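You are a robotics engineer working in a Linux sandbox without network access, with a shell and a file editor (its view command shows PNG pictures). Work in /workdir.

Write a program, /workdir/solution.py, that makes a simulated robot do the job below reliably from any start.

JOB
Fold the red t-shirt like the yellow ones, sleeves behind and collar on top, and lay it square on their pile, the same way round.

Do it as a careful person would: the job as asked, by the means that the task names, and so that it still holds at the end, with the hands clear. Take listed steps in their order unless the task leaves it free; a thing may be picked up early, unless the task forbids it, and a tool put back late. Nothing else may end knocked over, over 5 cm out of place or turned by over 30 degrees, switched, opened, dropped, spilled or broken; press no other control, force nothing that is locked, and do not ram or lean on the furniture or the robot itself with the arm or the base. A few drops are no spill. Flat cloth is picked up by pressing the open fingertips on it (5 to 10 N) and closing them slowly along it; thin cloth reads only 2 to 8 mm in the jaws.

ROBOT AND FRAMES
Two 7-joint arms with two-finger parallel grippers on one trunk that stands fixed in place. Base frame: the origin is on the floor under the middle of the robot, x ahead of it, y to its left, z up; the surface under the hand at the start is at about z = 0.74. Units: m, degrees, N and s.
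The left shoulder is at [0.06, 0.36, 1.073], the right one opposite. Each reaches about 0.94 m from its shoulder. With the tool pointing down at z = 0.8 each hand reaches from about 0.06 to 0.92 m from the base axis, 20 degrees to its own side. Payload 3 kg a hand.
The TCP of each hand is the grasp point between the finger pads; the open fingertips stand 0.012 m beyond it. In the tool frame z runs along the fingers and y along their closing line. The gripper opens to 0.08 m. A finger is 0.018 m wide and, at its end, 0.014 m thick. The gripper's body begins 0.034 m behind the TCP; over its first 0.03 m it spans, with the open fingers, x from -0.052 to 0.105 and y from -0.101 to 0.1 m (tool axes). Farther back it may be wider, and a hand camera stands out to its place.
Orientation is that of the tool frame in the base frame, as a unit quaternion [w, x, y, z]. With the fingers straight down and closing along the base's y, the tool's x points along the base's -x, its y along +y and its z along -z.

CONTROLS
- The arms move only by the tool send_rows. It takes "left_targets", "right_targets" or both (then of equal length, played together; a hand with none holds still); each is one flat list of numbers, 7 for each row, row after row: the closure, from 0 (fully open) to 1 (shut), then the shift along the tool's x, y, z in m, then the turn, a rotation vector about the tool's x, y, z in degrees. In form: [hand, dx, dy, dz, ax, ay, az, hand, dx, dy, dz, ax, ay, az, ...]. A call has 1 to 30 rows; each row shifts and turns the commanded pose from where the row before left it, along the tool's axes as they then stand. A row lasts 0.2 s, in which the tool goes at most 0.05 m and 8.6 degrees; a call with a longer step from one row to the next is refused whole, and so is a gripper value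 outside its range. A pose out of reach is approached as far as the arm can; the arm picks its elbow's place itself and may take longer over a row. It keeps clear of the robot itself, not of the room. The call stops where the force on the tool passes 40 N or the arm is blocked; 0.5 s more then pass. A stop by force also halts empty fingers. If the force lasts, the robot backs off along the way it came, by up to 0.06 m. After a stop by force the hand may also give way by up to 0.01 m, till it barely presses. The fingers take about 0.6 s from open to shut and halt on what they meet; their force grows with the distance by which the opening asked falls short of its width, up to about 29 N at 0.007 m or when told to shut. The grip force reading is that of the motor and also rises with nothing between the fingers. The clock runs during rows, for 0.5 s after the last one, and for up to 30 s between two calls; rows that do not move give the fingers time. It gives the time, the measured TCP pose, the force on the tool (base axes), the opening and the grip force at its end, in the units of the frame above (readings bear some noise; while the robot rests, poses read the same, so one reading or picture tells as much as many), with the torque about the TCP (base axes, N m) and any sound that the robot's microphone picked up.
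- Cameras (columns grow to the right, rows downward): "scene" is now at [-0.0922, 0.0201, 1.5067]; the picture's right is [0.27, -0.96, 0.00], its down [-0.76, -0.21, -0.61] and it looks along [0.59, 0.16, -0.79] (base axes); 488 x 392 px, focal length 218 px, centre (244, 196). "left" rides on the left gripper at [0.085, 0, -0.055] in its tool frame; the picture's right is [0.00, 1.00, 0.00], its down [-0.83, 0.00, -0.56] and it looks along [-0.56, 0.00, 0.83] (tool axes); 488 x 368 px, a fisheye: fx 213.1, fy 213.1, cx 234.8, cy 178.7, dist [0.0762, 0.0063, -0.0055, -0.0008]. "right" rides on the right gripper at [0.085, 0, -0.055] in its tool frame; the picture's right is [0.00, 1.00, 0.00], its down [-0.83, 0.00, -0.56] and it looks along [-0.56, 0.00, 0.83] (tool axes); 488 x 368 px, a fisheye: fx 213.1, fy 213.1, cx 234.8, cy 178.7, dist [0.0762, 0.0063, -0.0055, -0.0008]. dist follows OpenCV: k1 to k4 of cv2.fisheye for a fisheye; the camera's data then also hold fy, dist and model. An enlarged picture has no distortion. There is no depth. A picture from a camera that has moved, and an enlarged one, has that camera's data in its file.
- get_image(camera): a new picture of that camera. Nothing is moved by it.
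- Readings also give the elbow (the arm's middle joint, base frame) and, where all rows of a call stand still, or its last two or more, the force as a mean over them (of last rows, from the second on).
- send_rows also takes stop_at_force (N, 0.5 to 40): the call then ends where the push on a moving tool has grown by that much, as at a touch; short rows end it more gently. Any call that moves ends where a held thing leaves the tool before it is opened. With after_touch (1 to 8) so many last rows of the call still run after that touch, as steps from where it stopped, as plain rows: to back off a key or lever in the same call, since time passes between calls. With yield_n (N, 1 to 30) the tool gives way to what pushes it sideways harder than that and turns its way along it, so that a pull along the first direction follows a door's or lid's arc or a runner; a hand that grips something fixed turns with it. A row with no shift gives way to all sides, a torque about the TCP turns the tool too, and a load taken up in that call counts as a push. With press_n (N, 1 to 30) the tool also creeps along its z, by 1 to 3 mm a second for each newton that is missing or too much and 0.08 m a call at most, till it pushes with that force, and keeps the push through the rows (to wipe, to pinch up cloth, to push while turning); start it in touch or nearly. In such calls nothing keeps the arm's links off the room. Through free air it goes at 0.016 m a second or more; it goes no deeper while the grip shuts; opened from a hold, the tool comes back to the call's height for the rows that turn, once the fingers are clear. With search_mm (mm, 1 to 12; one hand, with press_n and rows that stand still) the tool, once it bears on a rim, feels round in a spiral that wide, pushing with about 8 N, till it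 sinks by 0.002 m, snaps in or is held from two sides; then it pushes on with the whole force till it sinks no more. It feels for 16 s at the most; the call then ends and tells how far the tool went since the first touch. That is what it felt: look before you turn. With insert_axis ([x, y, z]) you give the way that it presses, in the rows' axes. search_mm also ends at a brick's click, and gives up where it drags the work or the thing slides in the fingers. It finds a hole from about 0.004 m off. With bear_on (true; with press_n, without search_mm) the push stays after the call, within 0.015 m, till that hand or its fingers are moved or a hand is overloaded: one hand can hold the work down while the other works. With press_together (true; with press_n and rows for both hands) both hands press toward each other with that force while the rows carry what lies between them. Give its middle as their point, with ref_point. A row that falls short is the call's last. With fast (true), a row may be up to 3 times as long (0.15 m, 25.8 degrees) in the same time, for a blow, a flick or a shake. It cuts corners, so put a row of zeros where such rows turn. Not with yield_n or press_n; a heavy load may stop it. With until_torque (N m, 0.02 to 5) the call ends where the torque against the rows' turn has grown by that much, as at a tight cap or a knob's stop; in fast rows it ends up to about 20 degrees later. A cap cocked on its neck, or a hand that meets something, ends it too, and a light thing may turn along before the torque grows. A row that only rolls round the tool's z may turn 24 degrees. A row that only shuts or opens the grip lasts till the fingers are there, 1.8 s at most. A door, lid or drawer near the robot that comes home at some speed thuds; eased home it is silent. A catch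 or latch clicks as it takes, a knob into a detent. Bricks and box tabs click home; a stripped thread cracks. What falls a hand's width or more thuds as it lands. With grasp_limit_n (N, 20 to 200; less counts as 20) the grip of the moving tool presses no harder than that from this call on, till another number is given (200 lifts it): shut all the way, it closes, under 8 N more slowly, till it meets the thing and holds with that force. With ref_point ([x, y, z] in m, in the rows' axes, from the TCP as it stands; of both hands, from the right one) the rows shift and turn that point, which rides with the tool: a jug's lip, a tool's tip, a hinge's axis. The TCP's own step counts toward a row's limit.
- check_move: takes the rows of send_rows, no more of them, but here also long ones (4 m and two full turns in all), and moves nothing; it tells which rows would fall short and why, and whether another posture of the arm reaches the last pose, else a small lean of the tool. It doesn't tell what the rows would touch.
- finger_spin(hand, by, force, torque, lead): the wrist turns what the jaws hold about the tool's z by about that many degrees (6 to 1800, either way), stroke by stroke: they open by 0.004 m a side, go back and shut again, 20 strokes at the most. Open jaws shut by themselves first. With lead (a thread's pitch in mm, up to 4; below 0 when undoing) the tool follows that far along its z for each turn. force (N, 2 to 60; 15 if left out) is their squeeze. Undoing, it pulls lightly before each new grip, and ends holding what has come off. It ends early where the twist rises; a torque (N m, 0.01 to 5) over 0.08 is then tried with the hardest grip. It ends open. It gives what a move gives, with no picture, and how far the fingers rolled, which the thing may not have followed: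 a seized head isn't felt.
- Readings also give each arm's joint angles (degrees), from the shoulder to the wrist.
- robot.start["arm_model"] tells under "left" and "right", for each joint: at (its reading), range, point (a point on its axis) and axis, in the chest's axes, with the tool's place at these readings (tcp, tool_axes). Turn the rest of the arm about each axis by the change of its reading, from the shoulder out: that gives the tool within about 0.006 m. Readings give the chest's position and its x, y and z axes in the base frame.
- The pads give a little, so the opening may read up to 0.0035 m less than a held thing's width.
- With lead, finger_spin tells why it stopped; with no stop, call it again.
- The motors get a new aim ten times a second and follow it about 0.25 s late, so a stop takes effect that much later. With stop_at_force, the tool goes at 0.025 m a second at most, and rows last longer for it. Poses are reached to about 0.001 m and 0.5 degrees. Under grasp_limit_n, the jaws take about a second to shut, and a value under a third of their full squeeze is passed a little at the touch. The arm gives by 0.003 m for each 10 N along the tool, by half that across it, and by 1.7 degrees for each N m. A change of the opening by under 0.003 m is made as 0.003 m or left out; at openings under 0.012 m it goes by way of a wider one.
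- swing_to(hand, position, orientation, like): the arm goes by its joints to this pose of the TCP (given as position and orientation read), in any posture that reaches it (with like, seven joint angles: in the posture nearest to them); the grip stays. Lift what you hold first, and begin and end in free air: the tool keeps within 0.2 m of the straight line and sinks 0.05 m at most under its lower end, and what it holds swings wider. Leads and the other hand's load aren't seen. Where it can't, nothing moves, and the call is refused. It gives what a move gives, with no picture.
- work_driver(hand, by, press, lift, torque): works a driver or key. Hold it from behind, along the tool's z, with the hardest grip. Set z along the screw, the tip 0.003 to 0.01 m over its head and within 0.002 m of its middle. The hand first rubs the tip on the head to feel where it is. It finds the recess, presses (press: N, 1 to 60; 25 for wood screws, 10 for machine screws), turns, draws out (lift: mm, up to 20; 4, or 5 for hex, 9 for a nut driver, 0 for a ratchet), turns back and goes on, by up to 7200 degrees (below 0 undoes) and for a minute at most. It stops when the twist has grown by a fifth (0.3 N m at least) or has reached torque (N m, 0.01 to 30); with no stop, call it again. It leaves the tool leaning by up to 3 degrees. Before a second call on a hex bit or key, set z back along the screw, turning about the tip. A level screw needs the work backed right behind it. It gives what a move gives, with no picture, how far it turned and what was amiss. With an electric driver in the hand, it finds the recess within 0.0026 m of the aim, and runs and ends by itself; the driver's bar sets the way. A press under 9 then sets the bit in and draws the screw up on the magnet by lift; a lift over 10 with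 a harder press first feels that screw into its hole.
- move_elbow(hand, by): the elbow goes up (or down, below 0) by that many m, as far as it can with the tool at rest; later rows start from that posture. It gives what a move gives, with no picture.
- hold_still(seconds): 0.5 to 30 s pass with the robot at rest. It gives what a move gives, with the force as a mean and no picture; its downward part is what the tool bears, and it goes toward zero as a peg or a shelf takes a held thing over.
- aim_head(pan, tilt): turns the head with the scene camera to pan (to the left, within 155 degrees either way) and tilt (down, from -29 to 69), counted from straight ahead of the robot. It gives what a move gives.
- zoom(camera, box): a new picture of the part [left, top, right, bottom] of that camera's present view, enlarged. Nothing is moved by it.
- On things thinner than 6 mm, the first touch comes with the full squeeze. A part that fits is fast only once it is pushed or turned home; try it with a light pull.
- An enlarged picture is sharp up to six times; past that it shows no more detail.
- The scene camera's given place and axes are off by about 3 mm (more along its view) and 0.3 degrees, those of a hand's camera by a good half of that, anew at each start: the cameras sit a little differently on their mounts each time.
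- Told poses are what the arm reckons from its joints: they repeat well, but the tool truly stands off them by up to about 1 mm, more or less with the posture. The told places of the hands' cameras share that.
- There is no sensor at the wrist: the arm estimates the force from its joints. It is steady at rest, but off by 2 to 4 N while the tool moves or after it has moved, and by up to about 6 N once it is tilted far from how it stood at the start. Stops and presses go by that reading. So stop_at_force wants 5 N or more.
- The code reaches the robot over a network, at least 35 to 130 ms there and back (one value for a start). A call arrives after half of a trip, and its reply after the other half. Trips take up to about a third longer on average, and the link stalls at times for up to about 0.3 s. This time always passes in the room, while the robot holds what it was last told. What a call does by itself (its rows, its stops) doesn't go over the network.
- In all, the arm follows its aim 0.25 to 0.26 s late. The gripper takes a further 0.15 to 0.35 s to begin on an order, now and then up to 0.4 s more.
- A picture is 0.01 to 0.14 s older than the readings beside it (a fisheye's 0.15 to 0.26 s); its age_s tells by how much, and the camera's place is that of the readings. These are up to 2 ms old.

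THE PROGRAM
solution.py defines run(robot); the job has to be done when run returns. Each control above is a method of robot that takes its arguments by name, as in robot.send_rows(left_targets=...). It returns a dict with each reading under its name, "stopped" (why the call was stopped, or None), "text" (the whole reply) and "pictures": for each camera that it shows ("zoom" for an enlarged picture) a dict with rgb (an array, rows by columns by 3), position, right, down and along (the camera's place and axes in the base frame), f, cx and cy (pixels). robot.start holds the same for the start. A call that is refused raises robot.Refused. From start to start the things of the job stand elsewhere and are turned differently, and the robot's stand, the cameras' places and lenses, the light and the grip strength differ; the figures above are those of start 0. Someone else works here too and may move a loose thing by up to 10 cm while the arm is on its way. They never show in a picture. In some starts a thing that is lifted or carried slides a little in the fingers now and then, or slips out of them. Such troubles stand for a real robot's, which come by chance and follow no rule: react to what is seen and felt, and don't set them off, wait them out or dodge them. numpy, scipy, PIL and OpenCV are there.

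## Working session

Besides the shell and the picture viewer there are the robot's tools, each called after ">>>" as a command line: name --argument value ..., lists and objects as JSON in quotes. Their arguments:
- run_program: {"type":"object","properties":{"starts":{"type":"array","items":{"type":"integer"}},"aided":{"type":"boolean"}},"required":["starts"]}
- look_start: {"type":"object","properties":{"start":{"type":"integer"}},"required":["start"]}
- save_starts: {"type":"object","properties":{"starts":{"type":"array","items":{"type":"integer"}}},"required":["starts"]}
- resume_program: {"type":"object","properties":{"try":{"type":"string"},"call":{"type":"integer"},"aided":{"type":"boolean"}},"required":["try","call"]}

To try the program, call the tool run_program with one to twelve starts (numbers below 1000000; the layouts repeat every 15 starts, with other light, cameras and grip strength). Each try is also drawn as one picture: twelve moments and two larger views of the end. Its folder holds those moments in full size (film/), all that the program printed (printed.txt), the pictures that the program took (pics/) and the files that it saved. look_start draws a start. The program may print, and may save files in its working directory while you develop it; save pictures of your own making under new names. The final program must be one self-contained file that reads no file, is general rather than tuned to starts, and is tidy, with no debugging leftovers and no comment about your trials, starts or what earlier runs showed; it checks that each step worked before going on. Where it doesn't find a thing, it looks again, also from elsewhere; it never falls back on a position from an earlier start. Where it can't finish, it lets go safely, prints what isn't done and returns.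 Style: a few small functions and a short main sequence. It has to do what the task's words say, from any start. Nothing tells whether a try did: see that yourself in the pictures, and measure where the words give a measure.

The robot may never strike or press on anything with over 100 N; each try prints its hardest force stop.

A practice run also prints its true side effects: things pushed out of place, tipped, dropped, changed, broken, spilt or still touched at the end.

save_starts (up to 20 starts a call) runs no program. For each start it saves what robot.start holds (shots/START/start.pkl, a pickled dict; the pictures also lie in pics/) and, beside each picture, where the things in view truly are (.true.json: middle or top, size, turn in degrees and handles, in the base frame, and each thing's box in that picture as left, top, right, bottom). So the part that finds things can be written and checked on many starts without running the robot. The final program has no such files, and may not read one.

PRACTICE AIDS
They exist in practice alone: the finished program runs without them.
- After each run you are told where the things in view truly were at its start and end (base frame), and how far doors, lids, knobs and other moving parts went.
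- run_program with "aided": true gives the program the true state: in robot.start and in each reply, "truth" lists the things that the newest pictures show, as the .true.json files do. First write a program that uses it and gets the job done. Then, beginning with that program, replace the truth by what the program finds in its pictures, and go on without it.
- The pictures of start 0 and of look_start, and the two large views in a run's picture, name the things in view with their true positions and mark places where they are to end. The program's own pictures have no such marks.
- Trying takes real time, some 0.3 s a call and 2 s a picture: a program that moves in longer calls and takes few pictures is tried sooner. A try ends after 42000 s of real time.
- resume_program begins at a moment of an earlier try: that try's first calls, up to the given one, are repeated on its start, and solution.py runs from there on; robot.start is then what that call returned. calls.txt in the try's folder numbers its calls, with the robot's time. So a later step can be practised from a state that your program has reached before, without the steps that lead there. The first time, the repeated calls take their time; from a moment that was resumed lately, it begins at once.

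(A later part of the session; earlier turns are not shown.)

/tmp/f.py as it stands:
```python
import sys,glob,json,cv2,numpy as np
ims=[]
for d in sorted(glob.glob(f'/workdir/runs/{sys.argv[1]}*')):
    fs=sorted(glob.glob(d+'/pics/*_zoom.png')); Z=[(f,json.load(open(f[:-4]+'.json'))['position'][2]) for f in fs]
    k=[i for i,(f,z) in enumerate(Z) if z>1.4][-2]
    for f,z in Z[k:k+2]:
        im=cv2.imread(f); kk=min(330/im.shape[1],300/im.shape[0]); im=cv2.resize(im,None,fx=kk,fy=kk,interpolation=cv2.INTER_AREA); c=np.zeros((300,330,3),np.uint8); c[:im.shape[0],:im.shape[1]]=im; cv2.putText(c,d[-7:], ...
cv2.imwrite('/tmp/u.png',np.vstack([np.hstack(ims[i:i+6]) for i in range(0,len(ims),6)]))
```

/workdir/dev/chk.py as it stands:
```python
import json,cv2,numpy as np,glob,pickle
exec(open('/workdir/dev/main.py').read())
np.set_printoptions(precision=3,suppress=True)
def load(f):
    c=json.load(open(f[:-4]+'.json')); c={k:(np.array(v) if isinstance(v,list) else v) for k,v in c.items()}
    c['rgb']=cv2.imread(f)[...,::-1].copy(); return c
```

>>> run_program --starts '[78,77,79,88,80,84,104,90,87,85,86,83]' --aided true

```text
start 78: the program ran to its end; ended at 157 s after 99 calls; force stops 0; side effects: none; picture: runs/022_start78/film.png
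truly, at the start (base frame, m): small red t-shirt middle [0.502, 0.029, 0.742], its own corners (two of the hem, then the upper outer ends) [[0.297, -0.17, 0.742], [0.249, 0.16, 0.742], [0.579, 0.296, 0.743], [0.653, -0.204, 0.743]], the middle of its top edge [0.703, 0.059, 0.742], 100% lying open; folded yellow t-shirt middle [0.522, -0.341, 0.771], turned -80.0 degrees; folded yellow t-shirt middle [0.532, -0.329, 0.75], turned -82.0 degrees
truly, at the end (base frame, m): small red t-shirt middle [0.504, -0.326, 0.795], its own corners (two of the hem, then the upper outer ends) [[0.596, -0.311, 0.797], [0.595, -0.355, 0.804], [0.492, -0.324, 0.805], [0.466, -0.272, 0.791]], the middle of its top edge [0.614, -0.287, 0.783], 28% lying open; folded yellow t-shirt middle [0.522, -0.341, 0.771], turned -80.0 degrees; folded yellow t-shirt middle [0.532, -0.329, 0.75], turned -82.0 degrees
truly, parts that move: small spray bottle trigger turns from 0 (shut) to 20 (open) degrees: -0 at the start, -0 to -0 on the way, -0 at the end

start 77: the program ran to its end; ended at 164 s after 101 calls; force stops 0; side effects: none; picture: runs/022_start77/film.png
truly, at the start (base frame, m): small red t-shirt middle [0.553, -0.068, 0.742], its own corners (two of the hem, then the upper outer ends) [[0.325, -0.238, 0.742], [0.319, 0.095, 0.742], [0.663, 0.187, 0.743], [0.672, -0.318, 0.743]], the middle of its top edge [0.756, -0.064, 0.742], 100% lying open; folded yellow t-shirt middle [0.497, -0.513, 0.771], turned -85.0 degrees; folded yellow t-shirt middle [0.509, -0.505, 0.75], turned -87.0 degrees
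truly, at the end (base frame, m): small red t-shirt middle [0.486, -0.506, 0.795], its own corners (two of the hem, then the upper outer ends) [[0.574, -0.403, 0.791], [0.559, -0.543, 0.792], [0.507, -0.468, 0.798], [0.505, -0.399, 0.797]], the middle of its top edge [0.603, -0.516, 0.783], 29% lying open; folded yellow t-shirt middle [0.497, -0.513, 0.771], turned -85.0 degrees; folded yellow t-shirt middle [0.509, -0.505, 0.75], turned -87.0 degrees
Not done: the folded shirt doesn't lie square on the pile

start 79: the program ran to its end; ended at 180 s after 110 calls; force stops 0; side effects: none; picture: runs/022_start79/film.png
truly, at the start (base frame, m): small red t-shirt middle [0.522, 0.0, 0.742], its own corners (two of the hem, then the upper outer ends) [[0.264, -0.121, 0.742], [0.325, 0.206, 0.742], [0.681, 0.227, 0.743], [0.589, -0.269, 0.743]], the middle of its top edge [0.721, -0.037, 0.742], 100% lying open; folded yellow t-shirt middle [0.432, -0.544, 0.771], turned -83.0 degrees; folded yellow t-shirt middle [0.443, -0.534, 0.75], turned -86.0 degrees
truly, at the end (base frame, m): small red t-shirt middle [0.418, -0.535, 0.794], its own corners (two of the hem, then the upper outer ends) [[0.502, -0.519, 0.796], [0.506, -0.569, 0.792], [0.444, -0.484, 0.802], [0.412, -0.451, 0.792]], the middle of its top edge [0.53, -0.526, 0.783], 26% lying open; folded yellow t-shirt middle [0.432, -0.544, 0.771], turned -83.0 degrees; folded yellow t-shirt middle [0.443, -0.534, 0.75], turned -86.0 degrees
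truly, parts that move: small spray bottle trigger turns from 0 (shut) to 20 (open) degrees: -0 at the start, -0 to -0 on the way, -0 at the end

start 88: the program ran to its end; ended at 150 s after 89 calls; force stops 0; side effects: none; picture: runs/022_start88/film.png
truly, at the start (base frame, m): small red t-shirt middle [0.479, -0.087, 0.742], its own corners (two of the hem, then the upper outer ends) [[0.24, -0.242, 0.742], [0.256, 0.09, 0.742], [0.606, 0.159, 0.743], [0.582, -0.345, 0.743]], the middle of its top edge [0.682, -0.097, 0.742], 100% lying open; folded yellow t-shirt middle [0.463, -0.485, 0.771], turned -78.0 degrees; folded yellow t-shirt middle [0.473, -0.473, 0.75], turned -80.0 degrees
truly, at the end (base frame, m): small red t-shirt middle [0.455, -0.476, 0.794], its own corners (two of the hem, then the upper outer ends) [[0.56, -0.45, 0.797], [0.561, -0.501, 0.791], [0.474, -0.437, 0.795], [0.415, -0.517, 0.787]], the middle of its top edge [0.559, -0.448, 0.801], 27% lying open; folded yellow t-shirt middle [0.463, -0.485, 0.771], turned -78.0 degrees; folded yellow t-shirt middle [0.473, -0.473, 0.75], turned -80.0 degrees
truly, parts that move: small spray bottle trigger turns from 0 (shut) to 20 (open) degrees: -0 at the start, -0 to -0 on the way, -0 at the end

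start 80: the program ran to its end; ended at 158 s after 100 calls; force stops 0; side effects: none; picture: runs/022_start80/film.png
truly, at the start (base frame, m): small red t-shirt middle [0.526, -0.022, 0.742], its own corners (two of the hem, then the upper outer ends) [[0.31, -0.209, 0.742], [0.281, 0.123, 0.742], [0.618, 0.239, 0.743], [0.663, -0.263, 0.743]], the middle of its top edge [0.728, -0.004, 0.742], 100% lying open; folded yellow t-shirt middle [0.569, -0.475, 0.771], turned -80.0 degrees; folded yellow t-shirt middle [0.58, -0.463, 0.75], turned -83.0 degrees
truly, at the end (base frame, m): small red t-shirt middle [0.577, -0.456, 0.793], its own corners (two of the hem, then the upper outer ends) [[0.66, -0.42, 0.791], [0.67, -0.48, 0.791], [0.606, -0.411, 0.799], [0.629, -0.482, 0.79]], the middle of its top edge [0.684, -0.436, 0.781], 27% lying open; folded yellow t-shirt middle [0.569, -0.475, 0.771], turned -80.0 degrees; folded yellow t-shirt middle [0.58, -0.463, 0.75], turned -83.0 degrees; small spray bottle trigger middle [0.915, -0.631, 0.92], turned to -0.0 degrees (shut 0.0, open 20.0)
truly, parts that move: small spray bottle trigger turns from 0 (shut) to 20 (open) degrees: -0 at the start, -0 to -0 on the way, -0 at the end

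start 84: the program ran to its end; ended at 165 s after 103 calls; force stops 0; side effects: none; picture: runs/022_start84/film.png
truly, at the start (base frame, m): small red t-shirt middle [0.536, -0.095, 0.742], its own corners (two of the hem, then the upper outer ends) [[0.307, -0.265, 0.742], [0.302, 0.068, 0.742], [0.647, 0.159, 0.743], [0.655, -0.345, 0.743]], the middle of its top edge [0.739, -0.092, 0.742], 100% lying open; folded yellow t-shirt middle [0.455, -0.49, 0.771], turned -66.0 degrees; folded yellow t-shirt middle [0.462, -0.483, 0.75], turned -68.0 degrees
truly, at the end (base frame, m): small red t-shirt middle [0.447, -0.474, 0.794], its own corners (two of the hem, then the upper outer ends) [[0.523, -0.415, 0.792], [0.523, -0.478, 0.79], [0.453, -0.412, 0.802], [0.466, -0.415, 0.79]], the middle of its top edge [0.554, -0.423, 0.78], 29% lying open; folded yellow t-shirt middle [0.455, -0.49, 0.771], turned -66.0 degrees; folded yellow t-shirt middle [0.462, -0.483, 0.75], turned -68.0 degrees

start 104: the program ran to its end; ended at 138 s after 88 calls; force stops 0; side effects: none; picture: runs/022_start104/film.png
truly, at the start (base frame, m): small red t-shirt middle [0.52, 0.033, 0.742], its own corners (two of the hem, then the upper outer ends) [[0.283, -0.126, 0.742], [0.294, 0.207, 0.742], [0.643, 0.282, 0.743], [0.627, -0.223, 0.743]], the middle of its top edge [0.723, 0.027, 0.742], 100% lying open; folded yellow t-shirt middle [0.565, -0.439, 0.771], turned -111.0 degrees; folded yellow t-shirt middle [0.574, -0.435, 0.75], turned -114.0 degrees
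truly, at the end (base frame, m): small red t-shirt middle [0.555, -0.417, 0.793], its own corners (two of the hem, then the upper outer ends) [[0.663, -0.41, 0.791], [0.637, -0.468, 0.791], [0.601, -0.403, 0.795], [0.583, -0.342, 0.786]], the middle of its top edge [0.656, -0.452, 0.789], 27% lying open; folded yellow t-shirt middle [0.565, -0.439, 0.771], turned -111.0 degrees; folded yellow t-shirt middle [0.574, -0.435, 0.75], turned -114.0 degrees; small spray bottle trigger middle [0.915, -0.581, 0.92], turned to -0.0 degrees (shut 0.0, open 20.0)
truly, parts that move: small spray bottle trigger turns from 0 (shut) to 20 (open) degrees: -0 at the start, -0 to -0 on the way, -0 at the end
Not done: the folded shirt doesn't lie square on the pile

start 90: the program ran to its end; ended at 162 s after 94 calls; force stops 0; side effects: none; picture: runs/022_start90/film.png
truly, at the start (base frame, m): small red t-shirt middle [0.537, 0.089, 0.742], its own corners (two of the hem, then the upper outer ends) [[0.328, -0.105, 0.742], [0.287, 0.225, 0.742], [0.62, 0.354, 0.743], [0.682, -0.147, 0.743]], the middle of its top edge [0.738, 0.114, 0.742], 100% lying open; folded yellow t-shirt middle [0.556, -0.37, 0.771], turned -105.0 degrees; folded yellow t-shirt middle [0.566, -0.37, 0.75], turned -107.0 degrees
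truly, at the end (base frame, m): small red t-shirt middle [0.545, -0.366, 0.794], its own corners (two of the hem, then the upper outer ends) [[0.635, -0.374, 0.794], [0.616, -0.421, 0.79], [0.591, -0.339, 0.796], [0.563, -0.383, 0.786]], the middle of its top edge [0.656, -0.39, 0.783], 27% lying open; folded yellow t-shirt middle [0.556, -0.37, 0.771], turned -105.0 degrees; folded yellow t-shirt middle [0.566, -0.37, 0.75], turned -107.0 degrees
truly, parts that move: small spray bottle trigger turns from 0 (shut) to 20 (open) degrees: -0 at the start, -0 to -0 on the way, -0 at the end

start 87: the program ran to its end; ended at 151 s after 93 calls; force stops 0; side effects: none; picture: runs/022_start87/film.png
truly, at the start (base frame, m): small red t-shirt middle [0.599, 0.054, 0.742], its own corners (two of the hem, then the upper outer ends) [[0.374, -0.12, 0.742], [0.362, 0.213, 0.742], [0.705, 0.311, 0.743], [0.722, -0.194, 0.743]], the middle of its top edge [0.802, 0.062, 0.742], 100% lying open; folded yellow t-shirt middle [0.431, -0.437, 0.771], turned -79.0 degrees; folded yellow t-shirt middle [0.442, -0.425, 0.75], turned -81.0 degrees
truly, at the end (base frame, m): small red t-shirt middle [0.418, -0.44, 0.795], its own corners (two of the hem, then the upper outer ends) [[0.51, -0.419, 0.791], [0.5, -0.451, 0.788], [0.448, -0.381, 0.8], [0.401, -0.393, 0.79]], the middle of its top edge [0.534, -0.425, 0.783], 26% lying open; folded yellow t-shirt middle [0.431, -0.437, 0.771], turned -79.0 degrees; folded yellow t-shirt middle [0.442, -0.425, 0.75], turned -81.0 degrees

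start 85: the program ran to its end; ended at 149 s after 87 calls; force stops 0; side effects: none; picture: runs/022_start85/film.png
truly, at the start (base frame, m): small red t-shirt middle [0.539, -0.004, 0.742], its own corners (two of the hem, then the upper outer ends) [[0.301, -0.161, 0.742], [0.315, 0.172, 0.742], [0.665, 0.243, 0.743], [0.643, -0.261, 0.743]], the middle of its top edge [0.742, -0.013, 0.742], 100% lying open; folded yellow t-shirt middle [0.395, -0.374, 0.771], turned -108.0 degrees; folded yellow t-shirt middle [0.404, -0.372, 0.75], turned -111.0 degrees
truly, at the end (base frame, m): small red t-shirt middle [0.384, -0.375, 0.794], its own corners (two of the hem, then the upper outer ends) [[0.476, -0.39, 0.792], [0.443, -0.425, 0.788], [0.435, -0.338, 0.804], [0.415, -0.341, 0.791]], the middle of its top edge [0.491, -0.426, 0.783], 28% lying open; folded yellow t-shirt middle [0.394, -0.374, 0.771], turned -108.0 degrees; folded yellow t-shirt middle [0.404, -0.372, 0.75], turned -111.0 degrees
truly, parts that move: small spray bottle trigger turns from 0 (shut) to 20 (open) degrees: -0 at the start, -0 to -0 on the way, -0 at the end

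start 86: the program ran to its end; ended at 141 s after 87 calls; force stops 0; side effects: none; picture: runs/022_start86/film.png
truly, at the start (base frame, m): small red t-shirt middle [0.506, 0.029, 0.742], its own corners (two of the hem, then the upper outer ends) [[0.253, -0.102, 0.742], [0.301, 0.228, 0.742], [0.656, 0.262, 0.743], [0.583, -0.237, 0.743]], the middle of its top edge [0.707, 0.0, 0.742], 100% lying open; folded yellow t-shirt middle [0.439, -0.442, 0.771], turned -121.0 degrees; folded yellow t-shirt middle [0.448, -0.44, 0.75], turned -124.0 degrees
truly, at the end (base frame, m): small red t-shirt middle [0.428, -0.425, 0.794], its own corners (two of the hem, then the upper outer ends) [[0.524, -0.455, 0.796], [0.486, -0.494, 0.788], [0.478, -0.392, 0.799], [0.478, -0.41, 0.791]], the middle of its top edge [0.525, -0.48, 0.786], 28% lying open; folded yellow t-shirt middle [0.439, -0.442, 0.771], turned -121.0 degrees; folded yellow t-shirt middle [0.448, -0.44, 0.75], turned -124.0 degrees
truly, parts that move: small spray bottle trigger turns from 0 (shut) to 20 (open) degrees: -0 at the start, -0 to -0 on the way, -0 at the end

start 83: the program ran to its end; ended at 140 s after 86 calls; force stops 0; side effects: none; picture: runs/022_start83/film.png
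truly, at the start (base frame, m): small red t-shirt middle [0.505, 0.008, 0.742], its own corners (two of the hem, then the upper outer ends) [[0.294, -0.184, 0.742], [0.256, 0.147, 0.742], [0.591, 0.272, 0.743], [0.648, -0.23, 0.743]], the middle of its top edge [0.707, 0.031, 0.742], 100% lying open; folded yellow t-shirt middle [0.409, -0.464, 0.771], turned -65.0 degrees; folded yellow t-shirt middle [0.416, -0.459, 0.75], turned -67.0 degrees
truly, at the end (base frame, m): small red t-shirt middle [0.39, -0.462, 0.794], its own corners (two of the hem, then the upper outer ends) [[0.463, -0.405, 0.79], [0.474, -0.44, 0.791], [0.393, -0.415, 0.798], [0.415, -0.472, 0.789]], the middle of its top edge [0.492, -0.419, 0.784], 27% lying open; folded yellow t-shirt middle [0.409, -0.464, 0.771], turned -65.0 degrees; folded yellow t-shirt middle [0.416, -0.459, 0.75], turned -67.0 degrees
truly, parts that move: small spray bottle trigger turns from 0 (shut) to 20 (open) degrees: -0 at the start, -0 to -0 on the way, -0 at the end
```

```bash
cd /workdir; b=$(ls runs | tail -1 | cut -c1-3); echo $b; python3 dev/ends.py $b; python3 dev/tr.py $b | grep -E "folded|end" | cut -c1-20,90-; grep -H "Not done" runs/$b*/printed.txt; grep -H "FAILED" runs/$b*/log.txt | grep -v "changed by as much" | cut -c1-300; grep -H "^SLIPPED\|^slip plan {'" runs/$b*/log.txt | cut -c6-100
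```

```text
022
22_start104 edges fold/collar/right/left [ -8 -11   7  29] size [226. 211.] yaw 5.8
022_start77 edges fold/collar/right/left [-3 -1 -4 23] size [231. 216.] yaw -4.9
022_start78 edges fold/collar/right/left [ 1 -1 -4 19] size [227. 212.] yaw 0.5
022_start79 edges fold/collar/right/left [-2  0 10  8] size [231. 187.] yaw -1.3
022_start80 edges fold/collar/right/left [19 16 16 23] size [226. 197.] yaw -0.3
022_start83 edges fold/collar/right/left [ -6 -13   4  13] size [223. 198.] yaw 1.8
022_start84 edges fold/collar/right/left [ 7 10 12 22] size [233. 200.] yaw -0.7
022_start85 edges fold/collar/right/left [ -7   7 -12   7] size [242. 208.] yaw -7.6
022_start86 edges fold/collar/right/left [-8 -7  6 16] size [229. 199.] yaw 1.5
022_start87 edges fold/collar/right/left [-3  2 -2  1] size [234. 192.] yaw -5.6
022_start88 edges fold/collar/right/left [12  5 -1 14] size [222. 204.] yaw -3.4
022_start90 edges fold/collar/right/left [-4 -4 -2 -2] size [229. 189.] yaw -0.9
22_start104 folded c    neck [104   5]  hem [93  6]    hem-neck [-11   1]  top 0.781 z0.754 open 0.26
22_start104 end    c    neck [90 20]    hem [79 30]    hem-neck [-11  10]  top 0.819 z0.793 open 0.27
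022_start77 folded c    neck [111  -1]  hem [74 22]    hem-neck [-37  23]  top 0.786 z0.755 open 0.28
022_start77 end    c    neck [105 -12]  hem [73 34]    hem-neck [-32  46]  top 0.828 z0.795 open 0.29
022_start78 folded c    neck [108  11]  hem [ 75 -29]  hem-neck [-33 -40]  top 0.782 z0.755 open 0.27
022_start78 end    c]   neck [100  37]  hem [74 -5]    hem-neck [-26 -42]  top 0.813 z0.795 open 0.28
022_start79 folded c    neck [79  7]    hem [86 -7]    hem-neck [  7 -14]  top 0.792 z0.754 open 0.25
022_start79 end    c    neck [99  6]    hem [71 -9]    hem-neck [-28 -15]  top 0.818 z0.794 open 0.26
022_start80 folded c    neck [109   4]  hem [ 78 -13]  hem-neck [-31 -17]  top 0.778 z0.753 open 0.27
022_start80 end    c    neck [120  18]  hem [99  8]    hem-neck [-21 -10]  top 0.817 z0.793 open 0.27
022_start83 folded c    neck [109  -8]  hem [81 -6]    hem-neck [-28   2]  top 0.781 z0.754 open 0.27
022_start83 end    c    neck [94  6]    hem [71 12]    hem-neck [-23   6]  top 0.819 z0.794 open 0.27
022_start84 folded c    neck [115  -1]  hem [ 71 -13]  hem-neck [-44 -12]  top 0.775 z0.753 open 0.29
022_start84 end    c    neck [143  44]  hem [112  37]  hem-neck [-31  -7]  top 0.817 z0.79 open 0.26
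022_start84 end    c    neck [118  21]  hem [80 12]    hem-neck [-38  -9]  top 0.816 z0.794 open 0.29
022_start85 folded c    neck [113   2]  hem [73 -1]    hem-neck [-40  -3]  top 0.776 z0.753 open 0.28
022_start85 end    c    neck [108 -19]  hem [ 73 -12]  hem-neck [-35   7]  top 0.817 z0.794 open 0.28
022_start86 folded c    neck [99  0]    hem [82 -5]    hem-neck [-17  -5]  top 0.782 z0.753 open 0.27
022_start86 end    c    neck [93 12]    hem [73  6]    hem-neck [-20  -6]  top 0.815 z0.794 open 0.28
022_start87 folded c    neck [110   4]  hem [77 -7]    hem-neck [-33 -11]  top 0.782 z0.754 open 0.27
022_start87 end    c    neck [103  -8]  hem [ 73 -12]  hem-neck [-30  -4]  top 0.822 z0.795 open 0.26
022_start88 folded c    neck [ 33 -22]  hem [90 -9]    hem-neck [57 13]    top 0.803 z0.756 open 0.24
022_start88 end    c    neck [102  16]  hem [ 97 -11]  hem-neck [ -5 -27]  top 0.827 z0.794 open 0.27
022_start90 folded c    neck [102   3]  hem [ 77 -13]  hem-neck [-25 -16]  top 0.777 z0.754 open 0.27
022_start90 end    c    neck [102   7]  hem [74 -9]    hem-neck [-28 -16]  top 0.816 z0.794 open 0.27
runs/022_start104/printed.txt:Not done: the folded shirt doesn't lie square on the pile
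runs/022_start77/printed.txt:Not done: the folded shirt doesn't lie square on the pile
022_start77/log.txt:slip plan {'call': 1, 'hand': 'left', 'at': 0.55}
022_start77/log.txt:SLIPPED left 9 L [ 0.336 -0.158  0.797] w=0.0 g=16 Fz=1.5 q=[42, 33, 18, 11
022_start78/log.txt:slip plan {'call': 0, 'hand': 'left', 'at': 0.3}
022_start78/log.txt:SLIPPED left 5 L [0.57  0.185 0.844] w=0.0 g=19 Fz=-0.9 q=[11, 22, 6, 125, 
022_start79/log.txt:slip plan {'call': 2, 'hand': 'left', 'at': 0.75}
022_start79/log.txt:SLIPPED left 9 L [0.749 0.028 0.857] w=0.0 g=16 Fz=0.7 q=[10, 49, 18, 81, -
022_start80/log.txt:slip plan {'call': 4, 'hand': 'right', 'at': 0.35}
022_start80/log.txt:SLIPPED right 8 L [0.619 0.32  1.011] w=20.0 g=0 Fz=0.1 q=[-8, 6, 12, 120, 
022_start84/log.txt:slip plan {'call': 4, 'hand': 'right', 'at': 0.75}
022_start84/log.txt:SLIPPED right 17 L [0.619 0.321 1.01 ] w=20.4 g=0 Fz=0.5 q=[-7, 6, 11, 120,
022_start88/log.txt:slip plan {'call': 3, 'hand': 'right', 'at': 0.3}
022_start88/log.txt:SLIPPED right 3 L [ 0.59  -0.021  0.898] w=4.8 g=32 Fz=0.1 q=[14, 30, 21, 1
```

View /tmp/s.png

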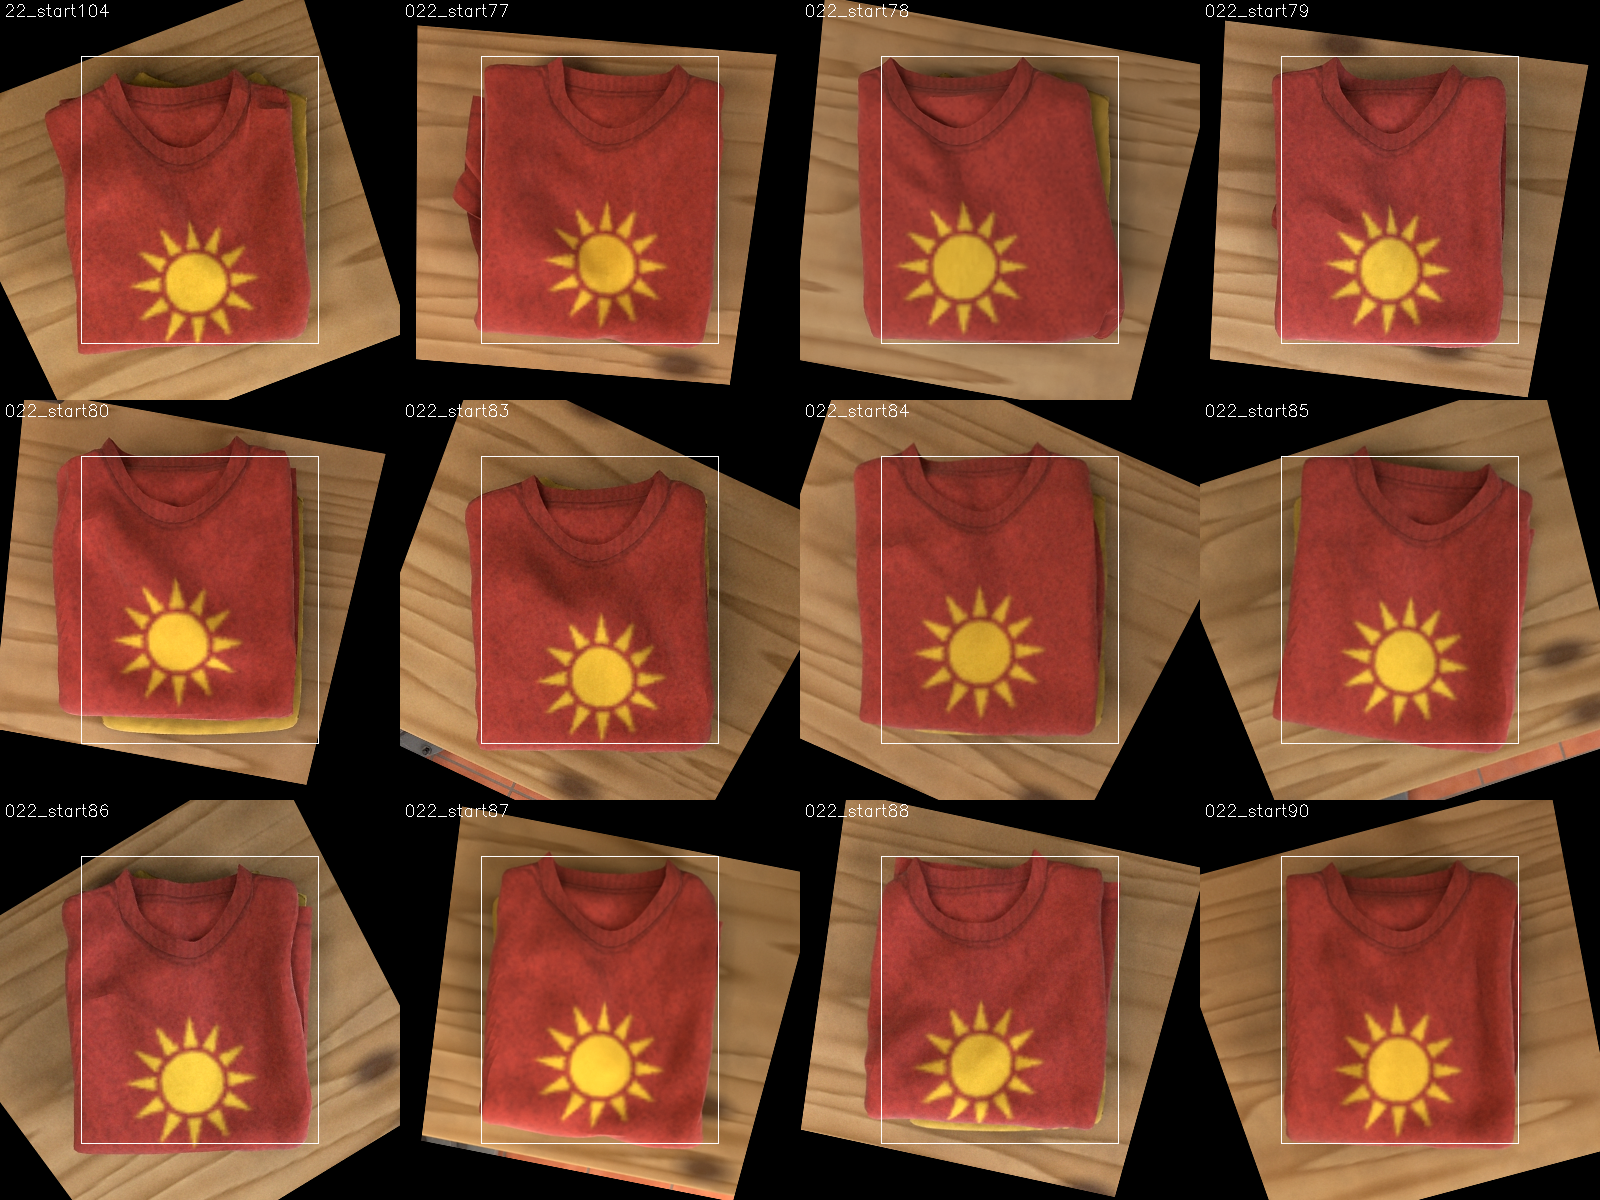

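```bash
cd /workdir && for s in 104 90 85; do echo == $s; sed -n '/^strip/,$p' runs/022_start$s/log.txt | grep -v "^true .* folded yel" | cut -c1-215; done; python3 /tmp/f.py 022
```

```text
== 104
strip mid=[0.5026 0.0328] yaw=-1.9 L=0.442 W=0.188 widths [0.1743 0.1821 0.1862 0.1813 0.183 ] neck off 0.004
true strip small red  {'centre': [0.514, 0.033, 0.748], 'corners': [[0.281, -0.05, 0.746], [0.698, -0.062, 0.747], [0.712, 0.117, 0.751], [0.287, 0.126, 0.744]], 'top_z': 0.783, 'own_corners': [[0.288, 0.004, 0.76],
  [67.6 831s n=16 ] L [0.69  0.099 0.79 ] w=42.6 g=0 Fz=1.4 q=[5, 48, 18, 91, -11, 45, -64] | R [ 0.679 -0.048  0.789] w=42.2 g=0 Fz=-1.0 q=[10, 49, 17, 88, -9, 45, -58] 
shift [0.005 0.002]
shift [0.007 0.002]
  [68.9 853s n=2 ] L [0.694 0.101 0.763] w=42.6 g=0 Fz=0.4 q=[5, 52, 18, 89, -11, 44, -65] | R [ 0.686 -0.046  0.763] w=42.2 g=0 Fz=-1.8 q=[11, 54, 17, 85, -10, 45, -58] 
  [72.7 959s n=14 press] L [0.675 0.1   0.757] w=4.0 g=38 Fz=9.3 q=[5, 50, 18, 93, -12, 41, -65] | R [ 0.668 -0.044  0.757] w=2.0 g=38 Fz=9.4 q=[11, 52, 17, 89, -10, 41, -57] 
pinch (0.006, 0.044, 0.005, 9) {'left': (4.0, 38, [5.0, 5.0]), 'right': (2.0, 38, [5.0, -5.0])} 
  [75.8 1059s n=11 ] L [0.704 0.098 0.876] w=3.6 g=38 Fz=0.4 q=[5, 37, 18, 99, -13, 37, -62] | R [ 0.699 -0.049  0.871] w=2.0 g=38 Fz=-1.0 q=[12, 39, 15, 95, -13, 38, -55] 
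  [79.1 1167s n=12 ] L [0.442 0.101 0.781] w=3.6 g=38 Fz=0.5 q=[10, 23, 18, 144, -14, 11, -50] | R [ 0.444 -0.041  0.78 ] w=2.0 g=38 Fz=-1.8 q=[19, 26, 16, 137, -14, 14, -40] 
  [81.7 1266s n=7 ] L [0.382 0.103 0.815] w=19.5 g=0 Fz=-0.8 q=[6, 12, 28, 155, -7, 11, -50] | R [ 0.383 -0.039  0.815] w=19.8 g=0 Fz=-1.9 q=[19, 16, 22, 147, -10, 14, -37] 
fold_over None
  [85.3 1278s n=15 ] R [ 0.621 -0.32   1.01 ] w=19.8 g=0 Fz=-2.1 q=[-8, 6, 12, 120, -1, 53, 5] 
  [89.3 1288s n=16 ] L [0.622 0.32  1.01 ] w=19.5 g=0 Fz=0.9 q=[-17, 6, 22, 119, -3, 54, 6] 
  [92.0 1295s n=9 ] R [0.553 0.035 0.993] w=79.9 g=0 Fz=-1.8 q=[16, 33, 23, 83, 2, 85, 38] 
bundle mid=[0.5023 0.0343] yaw=181.7 L=0.221 W=0.188 from above mid=[0.4945 0.0323] yaw=182.1 L=0.219 W=0.189
true folded small red  {'centre': [0.502, 0.032, 0.754], 'corners': [[0.405, 0.126, 0.742], [0.399, -0.052, 0.743], [0.604, -0.055, 0.762], [0.592, 0.133, 0.756]], 'top_z': 0.781, 'own_corners': [[0.405, 0.004, 0.75
  [95.1 1304s n=11 ] R [ 0.616 -0.44   1.01 ] w=79.9 g=0 Fz=-0.1 q=[-13, 21, 6, 96, -4, 87, -5] 
  [99.5 1329s n=18 ] R [0.503 0.034 0.773] w=79.9 g=0 Fz=-1.2 q=[15, 39, 25, 114, -31, 32, -54] 
  [106.0 1612s n=30 press] R [ 0.734 -0.166  0.759] w=79.9 g=0 Fz=10.6 q=[14, 51, 2, 87, -2, 40, 14] 
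  [108.4 1728s n=9 press] R [ 0.82  -0.243  0.759] w=79.9 g=0 Fz=12.7 q=[12, 66, -5, 59, 6, 54, 45] 
  [109.4 1754s n=2 ] R [ 0.819 -0.245  0.841] w=79.9 g=0 Fz=-2.8 q=[12, 56, -6, 65, 6, 58, 45] 
slid [0.5023 0.0343] to [ 0.8195 -0.245 ] -156.3 made (array([ 0.8202, -0.243 ]), np.float64(-156.39668957877444))
  [111.2 1759s n=6 ] R [ 0.79  -0.242  0.991] w=79.9 g=0 Fz=-3.9 q=[9, 39, 0, 72, 0, 68, 9] 
seen mid=[ 0.8305 -0.2364] yaw=31.3 L=0.222 W=0.189 about 25 square False
true staged small red  {'centre': [0.819, -0.237, 0.752], 'corners': [[0.691, -0.211, 0.767], [0.786, -0.37, 0.754], [0.951, -0.267, 0.744], [0.864, -0.11, 0.754]], 'top_z': 0.778, 'own_corners': [[0.887, -0.161, 0.
  [113.3 1766s n=6 ] R [ 0.615 -0.439  1.011] w=79.9 g=0 Fz=-0.7 q=[-3, 20, -5, 97, 0, 87, -7] 
  [115.9 1773s n=9 ] R [ 0.796 -0.348  0.792] w=50.2 g=0 Fz=-3.1 q=[0, 54, 1, 75, 5, 50, -10] 
shift [ 0.    -0.001]
  [117.0 1793s n=2 ] R [ 0.798 -0.349  0.766] w=50.2 g=0 Fz=-1.6 q=[0, 58, 1, 73, 5, 49, -10] 
  [120.8 1937s n=15 press] R [ 0.797 -0.327  0.759] w=7.9 g=8 Fz=8.7 q=[0, 58, 1, 73, 5, 47, -8] 
pinch (-0.006, 0.05, 0.008, 9) {'right': (7.9, 8, [1.0, -5.0])} 
  [125.9 2139s n=22 ] R [ 0.462 -0.469  0.806] w=7.6 g=7 Fz=-1.9 q=[0, 13, -12, 152, 10, 15, 23] 
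  [129.0 2230s n=7 ] R [ 0.43  -0.5    0.864] w=29.4 g=0 Fz=-2.1 q=[-1, 0, -19, 157, -1, 23, 25] 
towed (array([ 0.5555, -0.4431]), np.float64(-51.97842573638033)) from mid=[ 0.8305 -0.2364] yaw=31.3 L=0.222 W=0.189 to mid=[ 0.5651 -0.44  ] yaw=-20.7 L=0.220 W=0.183
  [131.2 2235s n=7 ] R [ 0.606 -0.444  1.03 ] w=79.9 g=0 Fz=-0.1 q=[2, 18, -11, 97, 0, 89, -8] 
on pile mid=[ 0.5645 -0.4202] yaw=-15.2 L=0.224 W=0.197
true end small red  {'centre': [0.555, -0.417, 0.793], 'corners': [[0.436, -0.477, 0.789], [0.624, -0.534, 0.789], [0.683, -0.358, 0.781], [0.486, -0.306, 0.8]], 'top_z': 0.819, 'own_corners': [[0.663, -0.41, 0.791]
seen mid=[ 0.5645 -0.4202] yaw=-15.2 L=0.224 W=0.197 about -21 square False
  [135.0 2245s n=7 ] L [0.622 0.319 1.045] w=19.5 g=0 Fz=0.1 q=[-17, 4, 22, 117, -1, 58, 5] | R [ 0.606 -0.444  1.064] w=19.8 g=0 Fz=-3.6 q=[2, 17, -11, 94, 0, 93, -8] 
  [135.9 2247s n=2 ] L [0.619 0.32  1.01 ] w=19.5 g=0 Fz=1.1 q=[-17, 6, 21, 120, -2, 53, 6] 
  [137.5 2250s n=5 ] R [ 0.62  -0.319  1.011] w=19.8 g=0 Fz=0.4 q=[9, 5, -5, 120, 0, 53, 3] 
== 90
strip mid=[0.5304 0.0975] yaw=6.4 L=0.448 W=0.185 widths [0.1728 0.1803 0.1829 0.1812 0.179 ] neck off 0.006
true strip small red  {'centre': [0.533, 0.092, 0.748], 'corners': [[0.294, 0.149, 0.752], [0.313, -0.019, 0.742], [0.739, 0.032, 0.747], [0.716, 0.2, 0.75]], 'top_z': 0.788, 'own_corners': [[0.313, 0.031, 0.767], [
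  [73.7 983s n=14 ] R [0.338 0.075 0.77 ] w=80.0 g=0 Fz=-0.5 q=[39, 29, 14, 131, -20, 21, 72] 
  [76.0 1050s n=9 press] R [0.312 0.073 0.757] w=80.0 g=0 Fz=9.4 q=[43, 30, 12, 133, -22, 18, 76] 
  [77.1 1080s n=2 ] R [0.31  0.071 0.842] w=80.0 g=0 Fz=-0.3 q=[37, 16, 21, 137, -13, 27, 69] 
slid [0.3379 0.0749] to [0.3089 0.0716] 0 made (array([0.3115, 0.073 ]), np.float64(0.22918281247557193))
fold_over None
  [78.0 1082s n=2 ] L [0.621 0.32  1.009] w=20.4 g=0 Fz=0.6 q=[0, 6, 3, 120, 0, 53, 3] 
  [81.2 1089s n=13 ] R [ 0.621 -0.321  1.011] w=80.0 g=0 Fz=-0.8 q=[3, 6, 0, 119, 0, 54, 3] 
  [85.1 1099s n=16 ] L [0.681 0.185 0.79 ] w=42.4 g=0 Fz=2.0 q=[0, 42, 16, 101, -7, 40, -65] | R [0.697 0.044 0.787] w=43.8 g=0 Fz=0.1 q=[19, 62, 18, 64, -12, 57, -60] 
shift [-0.003 -0.009]
shift [-0.003 -0.006]
  [86.2 1115s n=2 ] L [0.678 0.176 0.762] w=42.4 g=0 Fz=1.6 q=[1, 45, 15, 100, -8, 37, -64] | R [0.694 0.04  0.763] w=43.8 g=0 Fz=0.6 q=[19, 64, 18, 65, -12, 55, -60] 
  [90.2 1260s n=14 press] L [0.659 0.173 0.757] w=5.3 g=30 Fz=8.2 q=[0, 44, 15, 105, -8, 34, -64] | R [0.676 0.039 0.756] w=8.9 g=7 Fz=8.2 q=[18, 61, 18, 72, -13, 50, -60] 
pinch (0.006, 0.044, 0.005, 9) {'left': (5.3, 30, [4.0, 6.0]), 'right': (8.9, 7, [6.0, -4.0])} 
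  [93.0 1367s n=10 ] L [0.643 0.168 0.878] w=5.1 g=30 Fz=0.4 q=[2, 24, 15, 119, -9, 28, -59] | R [0.659 0.035 0.877] w=4.2 g=36 Fz=-0.3 q=[17, 40, 18, 93, -15, 40, -55] 
  [96.1 1480s n=12 ] L [0.388 0.143 0.78 ] w=5.1 g=30 Fz=2.2 q=[13, 16, 15, 157, -7, 4, -47] | R [0.402 0.009 0.78 ] w=4.2 g=36 Fz=-0.9 q=[24, 27, 18, 136, -17, 14, -39] 
  [103.7 1724s n=7 ] L [0.328 0.136 0.815] w=20.1 g=0 Fz=2.2 q=[6, 5, 33, 166, 6, 6, -51] | R [0.341 0.002 0.815] w=20.3 g=0 Fz=-0.2 q=[23, 16, 25, 147, -13, 14, -37] 
fold_over None
  [107.8 1740s n=17 ] R [ 0.62 -0.32  1.01] w=20.3 g=0 Fz=-0.2 q=[-10, 6, 15, 120, -2, 53, 5] 
  [111.4 1747s n=15 ] L [0.62  0.32  1.009] w=20.1 g=0 Fz=0.9 q=[-20, 6, 24, 120, -3, 53, 6] 
  [114.8 1755s n=10 ] R [0.499 0.093 0.992] w=80.0 g=0 Fz=0.5 q=[18, 33, 28, 86, 2, 82, 45] 
bundle mid=[0.4469 0.0944] yaw=187.1 L=0.235 W=0.186 from above mid=[0.4341 0.0859] yaw=187.1 L=0.227 W=0.188
true folded small red  {'centre': [0.444, 0.086, 0.754], 'corners': [[0.322, 0.15, 0.755], [0.35, -0.012, 0.756], [0.555, 0.014, 0.756], [0.528, 0.19, 0.752]], 'top_z': 0.777, 'own_corners': [[0.361, 0.065, 0.757], 
  [118.7 1765s n=11 ] R [ 0.602 -0.367  1.01 ] w=80.0 g=0 Fz=0.7 q=[-14, 18, 15, 101, -4, 86, 2] 
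  [124.2 1804s n=20 ] R [0.448 0.092 0.775] w=80.0 g=0 Fz=-0.6 q=[19, 41, 28, 113, -34, 34, -53] 
  [130.7 2072s n=30 press] R [ 0.71  -0.095  0.761] w=80.0 g=0 Fz=8.7 q=[18, 51, 4, 87, -4, 40, 20] 
  [133.1 2181s n=9 press] R [ 0.808 -0.171  0.761] w=80.0 g=0 Fz=8.8 q=[16, 65, -4, 60, 5, 52, 53] 
  [134.8 2219s n=2 ] R [ 0.807 -0.172  0.845] w=80.0 g=0 Fz=0.1 q=[17, 56, -5, 64, 5, 58, 53] 
slid [0.4469 0.0944] to [ 0.8059 -0.1731] -167.3 made (array([ 0.8075, -0.1709]), np.float64(-167.09031203010957))
  [136.6 2223s n=6 ] R [ 0.778 -0.171  0.992] w=80.0 g=0 Fz=-1.3 q=[13, 40, 1, 70, -1, 69, 15] 
seen mid=[ 0.8146 -0.1608] yaw=24.4 L=0.224 W=0.186 about 20 square False
true staged small red  {'centre': [0.808, -0.161, 0.753], 'corners': [[0.683, -0.123, 0.756], [0.756, -0.284, 0.752], [0.94, -0.193, 0.748], [0.87, -0.037, 0.754]], 'top_z': 0.774, 'own_corners': [[0.882, -0.115, 0.
  [138.5 2230s n=6 ] R [ 0.604 -0.37   1.011] w=80.0 g=0 Fz=-0.2 q=[1, 17, -2, 101, 0, 85, -1] 
  [141.0 2237s n=9 ] R [ 0.767 -0.266  0.792] w=49.9 g=0 Fz=-1.3 q=[5, 50, 1, 85, 4, 44, 3] 
shift [0.002 0.   ]
  [142.0 2254s n=2 ] R [ 0.771 -0.266  0.766] w=49.9 g=0 Fz=0.7 q=[5, 53, 1, 82, 4, 42, 3] 
  [146.0 2368s n=15 press] R [ 0.774 -0.244  0.759] w=6.5 g=20 Fz=8.5 q=[6, 55, 2, 81, 5, 42, 4] 
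pinch (-0.006, 0.05, 0.008, 9) {'right': (6.5, 20, [-0.0, -5.0])} 
  [151.0 2497s n=22 ] R [ 0.458 -0.412  0.807] w=6.3 g=19 Fz=1.8 q=[4, 11, -9, 154, 7, 14, 26] 
  [157.7 2623s n=7 ] R [ 0.429 -0.447  0.867] w=30.3 g=0 Fz=-0.7 q=[1, -3, -15, 159, -2, 24, 28] 
towed (array([ 0.5449, -0.3751]), np.float64(-38.78737554546967)) from mid=[ 0.8146 -0.1608] yaw=24.4 L=0.224 W=0.186 to mid=[ 0.5541 -0.3711] yaw=-14.4 L=0.224 W=0.185
  [159.7 2626s n=7 ] R [ 0.594 -0.374  1.03 ] w=80.0 g=0 Fz=-1.6 q=[6, 15, -8, 102, 1, 87, -2] 
on pile mid=[ 0.5526 -0.3712] yaw=-15.8 L=0.229 W=0.189
true end small red  {'centre': [0.545, -0.366, 0.794], 'corners': [[0.427, -0.424, 0.8], [0.622, -0.479, 0.797], [0.671, -0.309, 0.803], [0.473, -0.259, 0.795]], 'top_z': 0.816, 'own_corners': [[0.635, -0.374, 0.794
seen mid=[ 0.5526 -0.3712] yaw=-15.8 L=0.229 W=0.189 about -14 square True
  [160.8 2630s n=2 ] L [0.62 0.32 1.01] w=20.1 g=0 Fz=0.2 q=[-20, 6, 24, 120, -3, 53, 6] 
  [162.4 2633s n=5 ] R [ 0.62  -0.32   1.009] w=80.0 g=0 Fz=-0.2 q=[10, 6, -6, 120, 0, 54, 3] 
== 85
strip mid=[ 0.5285 -0.004 ] yaw=-2.6 L=0.449 W=0.187 widths [0.1755 0.1814 0.1854 0.1824 0.1815] neck off 0.012
true strip small red  {'centre': [0.534, -0.006, 0.747], 'corners': [[0.299, -0.083, 0.743], [0.723, -0.103, 0.747], [0.738, 0.069, 0.745], [0.31, 0.093, 0.744]], 'top_z': 0.777, 'own_corners': [[0.306, -0.032, 0.75
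  [72.8 859s n=16 ] L [0.72  0.061 0.789] w=43.8 g=0 Fz=0.7 q=[9, 56, 18, 76, -11, 52, -64] | R [ 0.709 -0.085  0.789] w=44.2 g=0 Fz=-0.6 q=[9, 51, 15, 84, -7, 48, -62] 
shift [-0.003 -0.001]
shift [-0.001  0.001]
  [74.2 875s n=2 ] L [0.717 0.058 0.763] w=43.8 g=0 Fz=-0.4 q=[10, 58, 17, 76, -11, 50, -64] | R [ 0.708 -0.083  0.763] w=44.2 g=0 Fz=0.0 q=[9, 54, 15, 83, -8, 46, -62] 
  [78.0 985s n=14 press] L [0.698 0.057 0.756] w=6.1 g=17 Fz=9.7 q=[9, 56, 18, 82, -11, 46, -64] | R [ 0.689 -0.08   0.757] w=6.7 g=15 Fz=7.8 q=[9, 52, 15, 88, -8, 42, -61] 
pinch (0.006, 0.044, 0.005, 9) {'left': (6.1, 17, [5.0, 5.0]), 'right': (6.7, 15, [5.0, -5.0])} 
  [81.2 1100s n=10 ] L [0.704 0.054 0.877] w=5.1 g=29 Fz=-0.5 q=[10, 39, 17, 94, -13, 40, -59] | R [ 0.696 -0.083  0.874] w=6.4 g=13 Fz=0.6 q=[10, 36, 13, 100, -10, 36, -57] 
  [84.6 1237s n=12 ] L [0.443 0.064 0.78 ] w=5.1 g=29 Fz=1.7 q=[15, 25, 18, 140, -14, 13, -47] | R [ 0.443 -0.077  0.782] w=6.4 g=14 Fz=0.4 q=[16, 23, 16, 142, -10, 12, -46] 
  [92.2 1494s n=7 ] L [0.383 0.066 0.814] w=20.2 g=0 Fz=-0.2 q=[12, 14, 25, 150, -9, 13, -46] | R [ 0.384 -0.074  0.816] w=20.2 g=0 Fz=-1.2 q=[15, 13, 22, 151, -5, 12, -44] 
fold_over None
  [96.0 1502s n=15 ] R [ 0.621 -0.319  1.01 ] w=20.2 g=0 Fz=-1.6 q=[-8, 6, 13, 120, -2, 53, 5] 
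  [99.9 1511s n=16 ] L [0.619 0.32  1.012] w=20.2 g=0 Fz=-0.6 q=[-14, 6, 18, 120, -2, 53, 6] 
  [103.2 1519s n=8 ] R [ 0.54  -0.005  0.993] w=80.0 g=0 Fz=-0.4 q=[11, 27, 24, 93, 3, 82, 34] 
bundle mid=[ 0.4898 -0.0043] yaw=180.7 L=0.243 W=0.190 from above mid=[ 0.4815 -0.0049] yaw=179.9 L=0.231 W=0.190
true folded small red  {'centre': [0.494, -0.006, 0.753], 'corners': [[0.38, 0.078, 0.753], [0.385, -0.092, 0.761], [0.592, -0.096, 0.76], [0.587, 0.088, 0.753]], 'top_z': 0.776, 'own_corners': [[0.41, -0.025, 0.755
  [107.0 1531s n=9 ] R [ 0.443 -0.371  1.011] w=80.0 g=0 Fz=-1.1 q=[-10, -8, 8, 135, 0, 78, -2] 
  [112.6 1556s n=23 ] R [ 0.491 -0.004  0.776] w=80.0 g=0 Fz=0.1 q=[18, 34, 19, 122, -24, 26, -92] 
  [119.3 1840s n=30 press] R [ 0.682 -0.242  0.762] w=80.0 g=0 Fz=8.9 q=[24, 43, -14, 106, 19, 32, 26] 
  [120.5 1902s n=3 press] R [ 0.7   -0.276  0.762] w=80.0 g=0 Fz=9.0 q=[24, 45, -18, 102, 23, 35, 41] 
  [122.3 1938s n=2 ] R [ 0.7   -0.278  0.846] w=80.0 g=0 Fz=-1.0 q=[27, 36, -22, 104, 19, 42, 45] 
slid [ 0.4898 -0.0043] to [ 0.6988 -0.2777] -198.9 made (array([ 0.7005, -0.2755]), np.float64(-198.5959135436833))
  [124.7 1943s n=8 ] R [ 0.736 -0.275  0.992] w=80.0 g=0 Fz=-2.9 q=[14, 45, -13, 61, 10, 95, 2] 
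seen mid=[ 0.7099 -0.2785] yaw=-17.1 L=0.228 W=0.189 about -18 square False
true staged small red  {'centre': [0.7, -0.275, 0.753], 'corners': [[0.583, -0.338, 0.752], [0.782, -0.389, 0.748], [0.83, -0.222, 0.759], [0.632, -0.161, 0.76]], 'top_z': 0.776, 'own_corners': [[0.787, -0.28, 0.755
  [127.4 1951s n=7 ] R [ 0.442 -0.374  1.011] w=80.0 g=0 Fz=0.3 q=[15, -9, -16, 135, -2, 78, 0] 
  [130.4 1959s n=10 ] R [ 0.607 -0.332  0.792] w=50.2 g=0 Fz=-1.0 q=[12, 35, -15, 111, 34, 56, 15] 
shift [0. 0.]
  [131.6 1979s n=2 ] R [ 0.609 -0.332  0.766] w=50.2 g=0 Fz=0.9 q=[11, 38, -13, 111, 36, 53, 13] 
  [135.4 2127s n=15 press] R [ 0.622 -0.312  0.76 ] w=7.7 g=19 Fz=9.6 q=[12, 40, -12, 108, 37, 53, 15] 
pinch (-0.006, 0.05, 0.008, 9) {'right': (7.7, 19, [15.0, -20.0])} 
  [140.7 2319s n=22 ] R [ 0.295 -0.407  0.809] w=7.4 g=19 Fz=1.0 q=[9, -1, -25, 168, 18, 36, 10] 
  [143.1 2380s n=7 ] R [ 0.264 -0.44   0.868] w=29.4 g=0 Fz=-2.1 q=[-1, -21, -29, 172, -4, 50, 20] 
towed (array([ 0.384 , -0.3761]), np.float64(-0.9152790702596008)) from mid=[ 0.7099 -0.2785] yaw=-17.1 L=0.228 W=0.189 to mid=[ 0.3934 -0.3727] yaw=-18.0 L=0.221 W=0.182
  [145.2 2385s n=7 ] R [ 0.435 -0.376  1.03 ] w=79.7 g=0 Fz=-2.3 q=[16, -11, -17, 134, -3, 81, 0] 
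on pile mid=[ 0.3935 -0.3791] yaw=-25.6 L=0.231 W=0.192
true end small red  {'centre': [0.384, -0.375, 0.794], 'corners': [[0.259, -0.408, 0.794], [0.444, -0.5, 0.789], [0.52, -0.336, 0.802], [0.337, -0.251, 0.799]], 'top_z': 0.817, 'own_corners': [[0.476, -0.39, 0.792],
seen mid=[ 0.3935 -0.3791] yaw=-25.6 L=0.231 W=0.192 about -18 square True
  [146.8 2390s n=2 ] L [0.62 0.32 1.01] w=20.2 g=0 Fz=-0.1 q=[-13, 6, 18, 120, -2, 53, 6] 
  [148.6 2394s n=6 ] R [ 0.621 -0.32   1.01 ] w=79.7 g=0 Fz=0.6 q=[18, 6, -14, 120, 1, 53, 2] 
```

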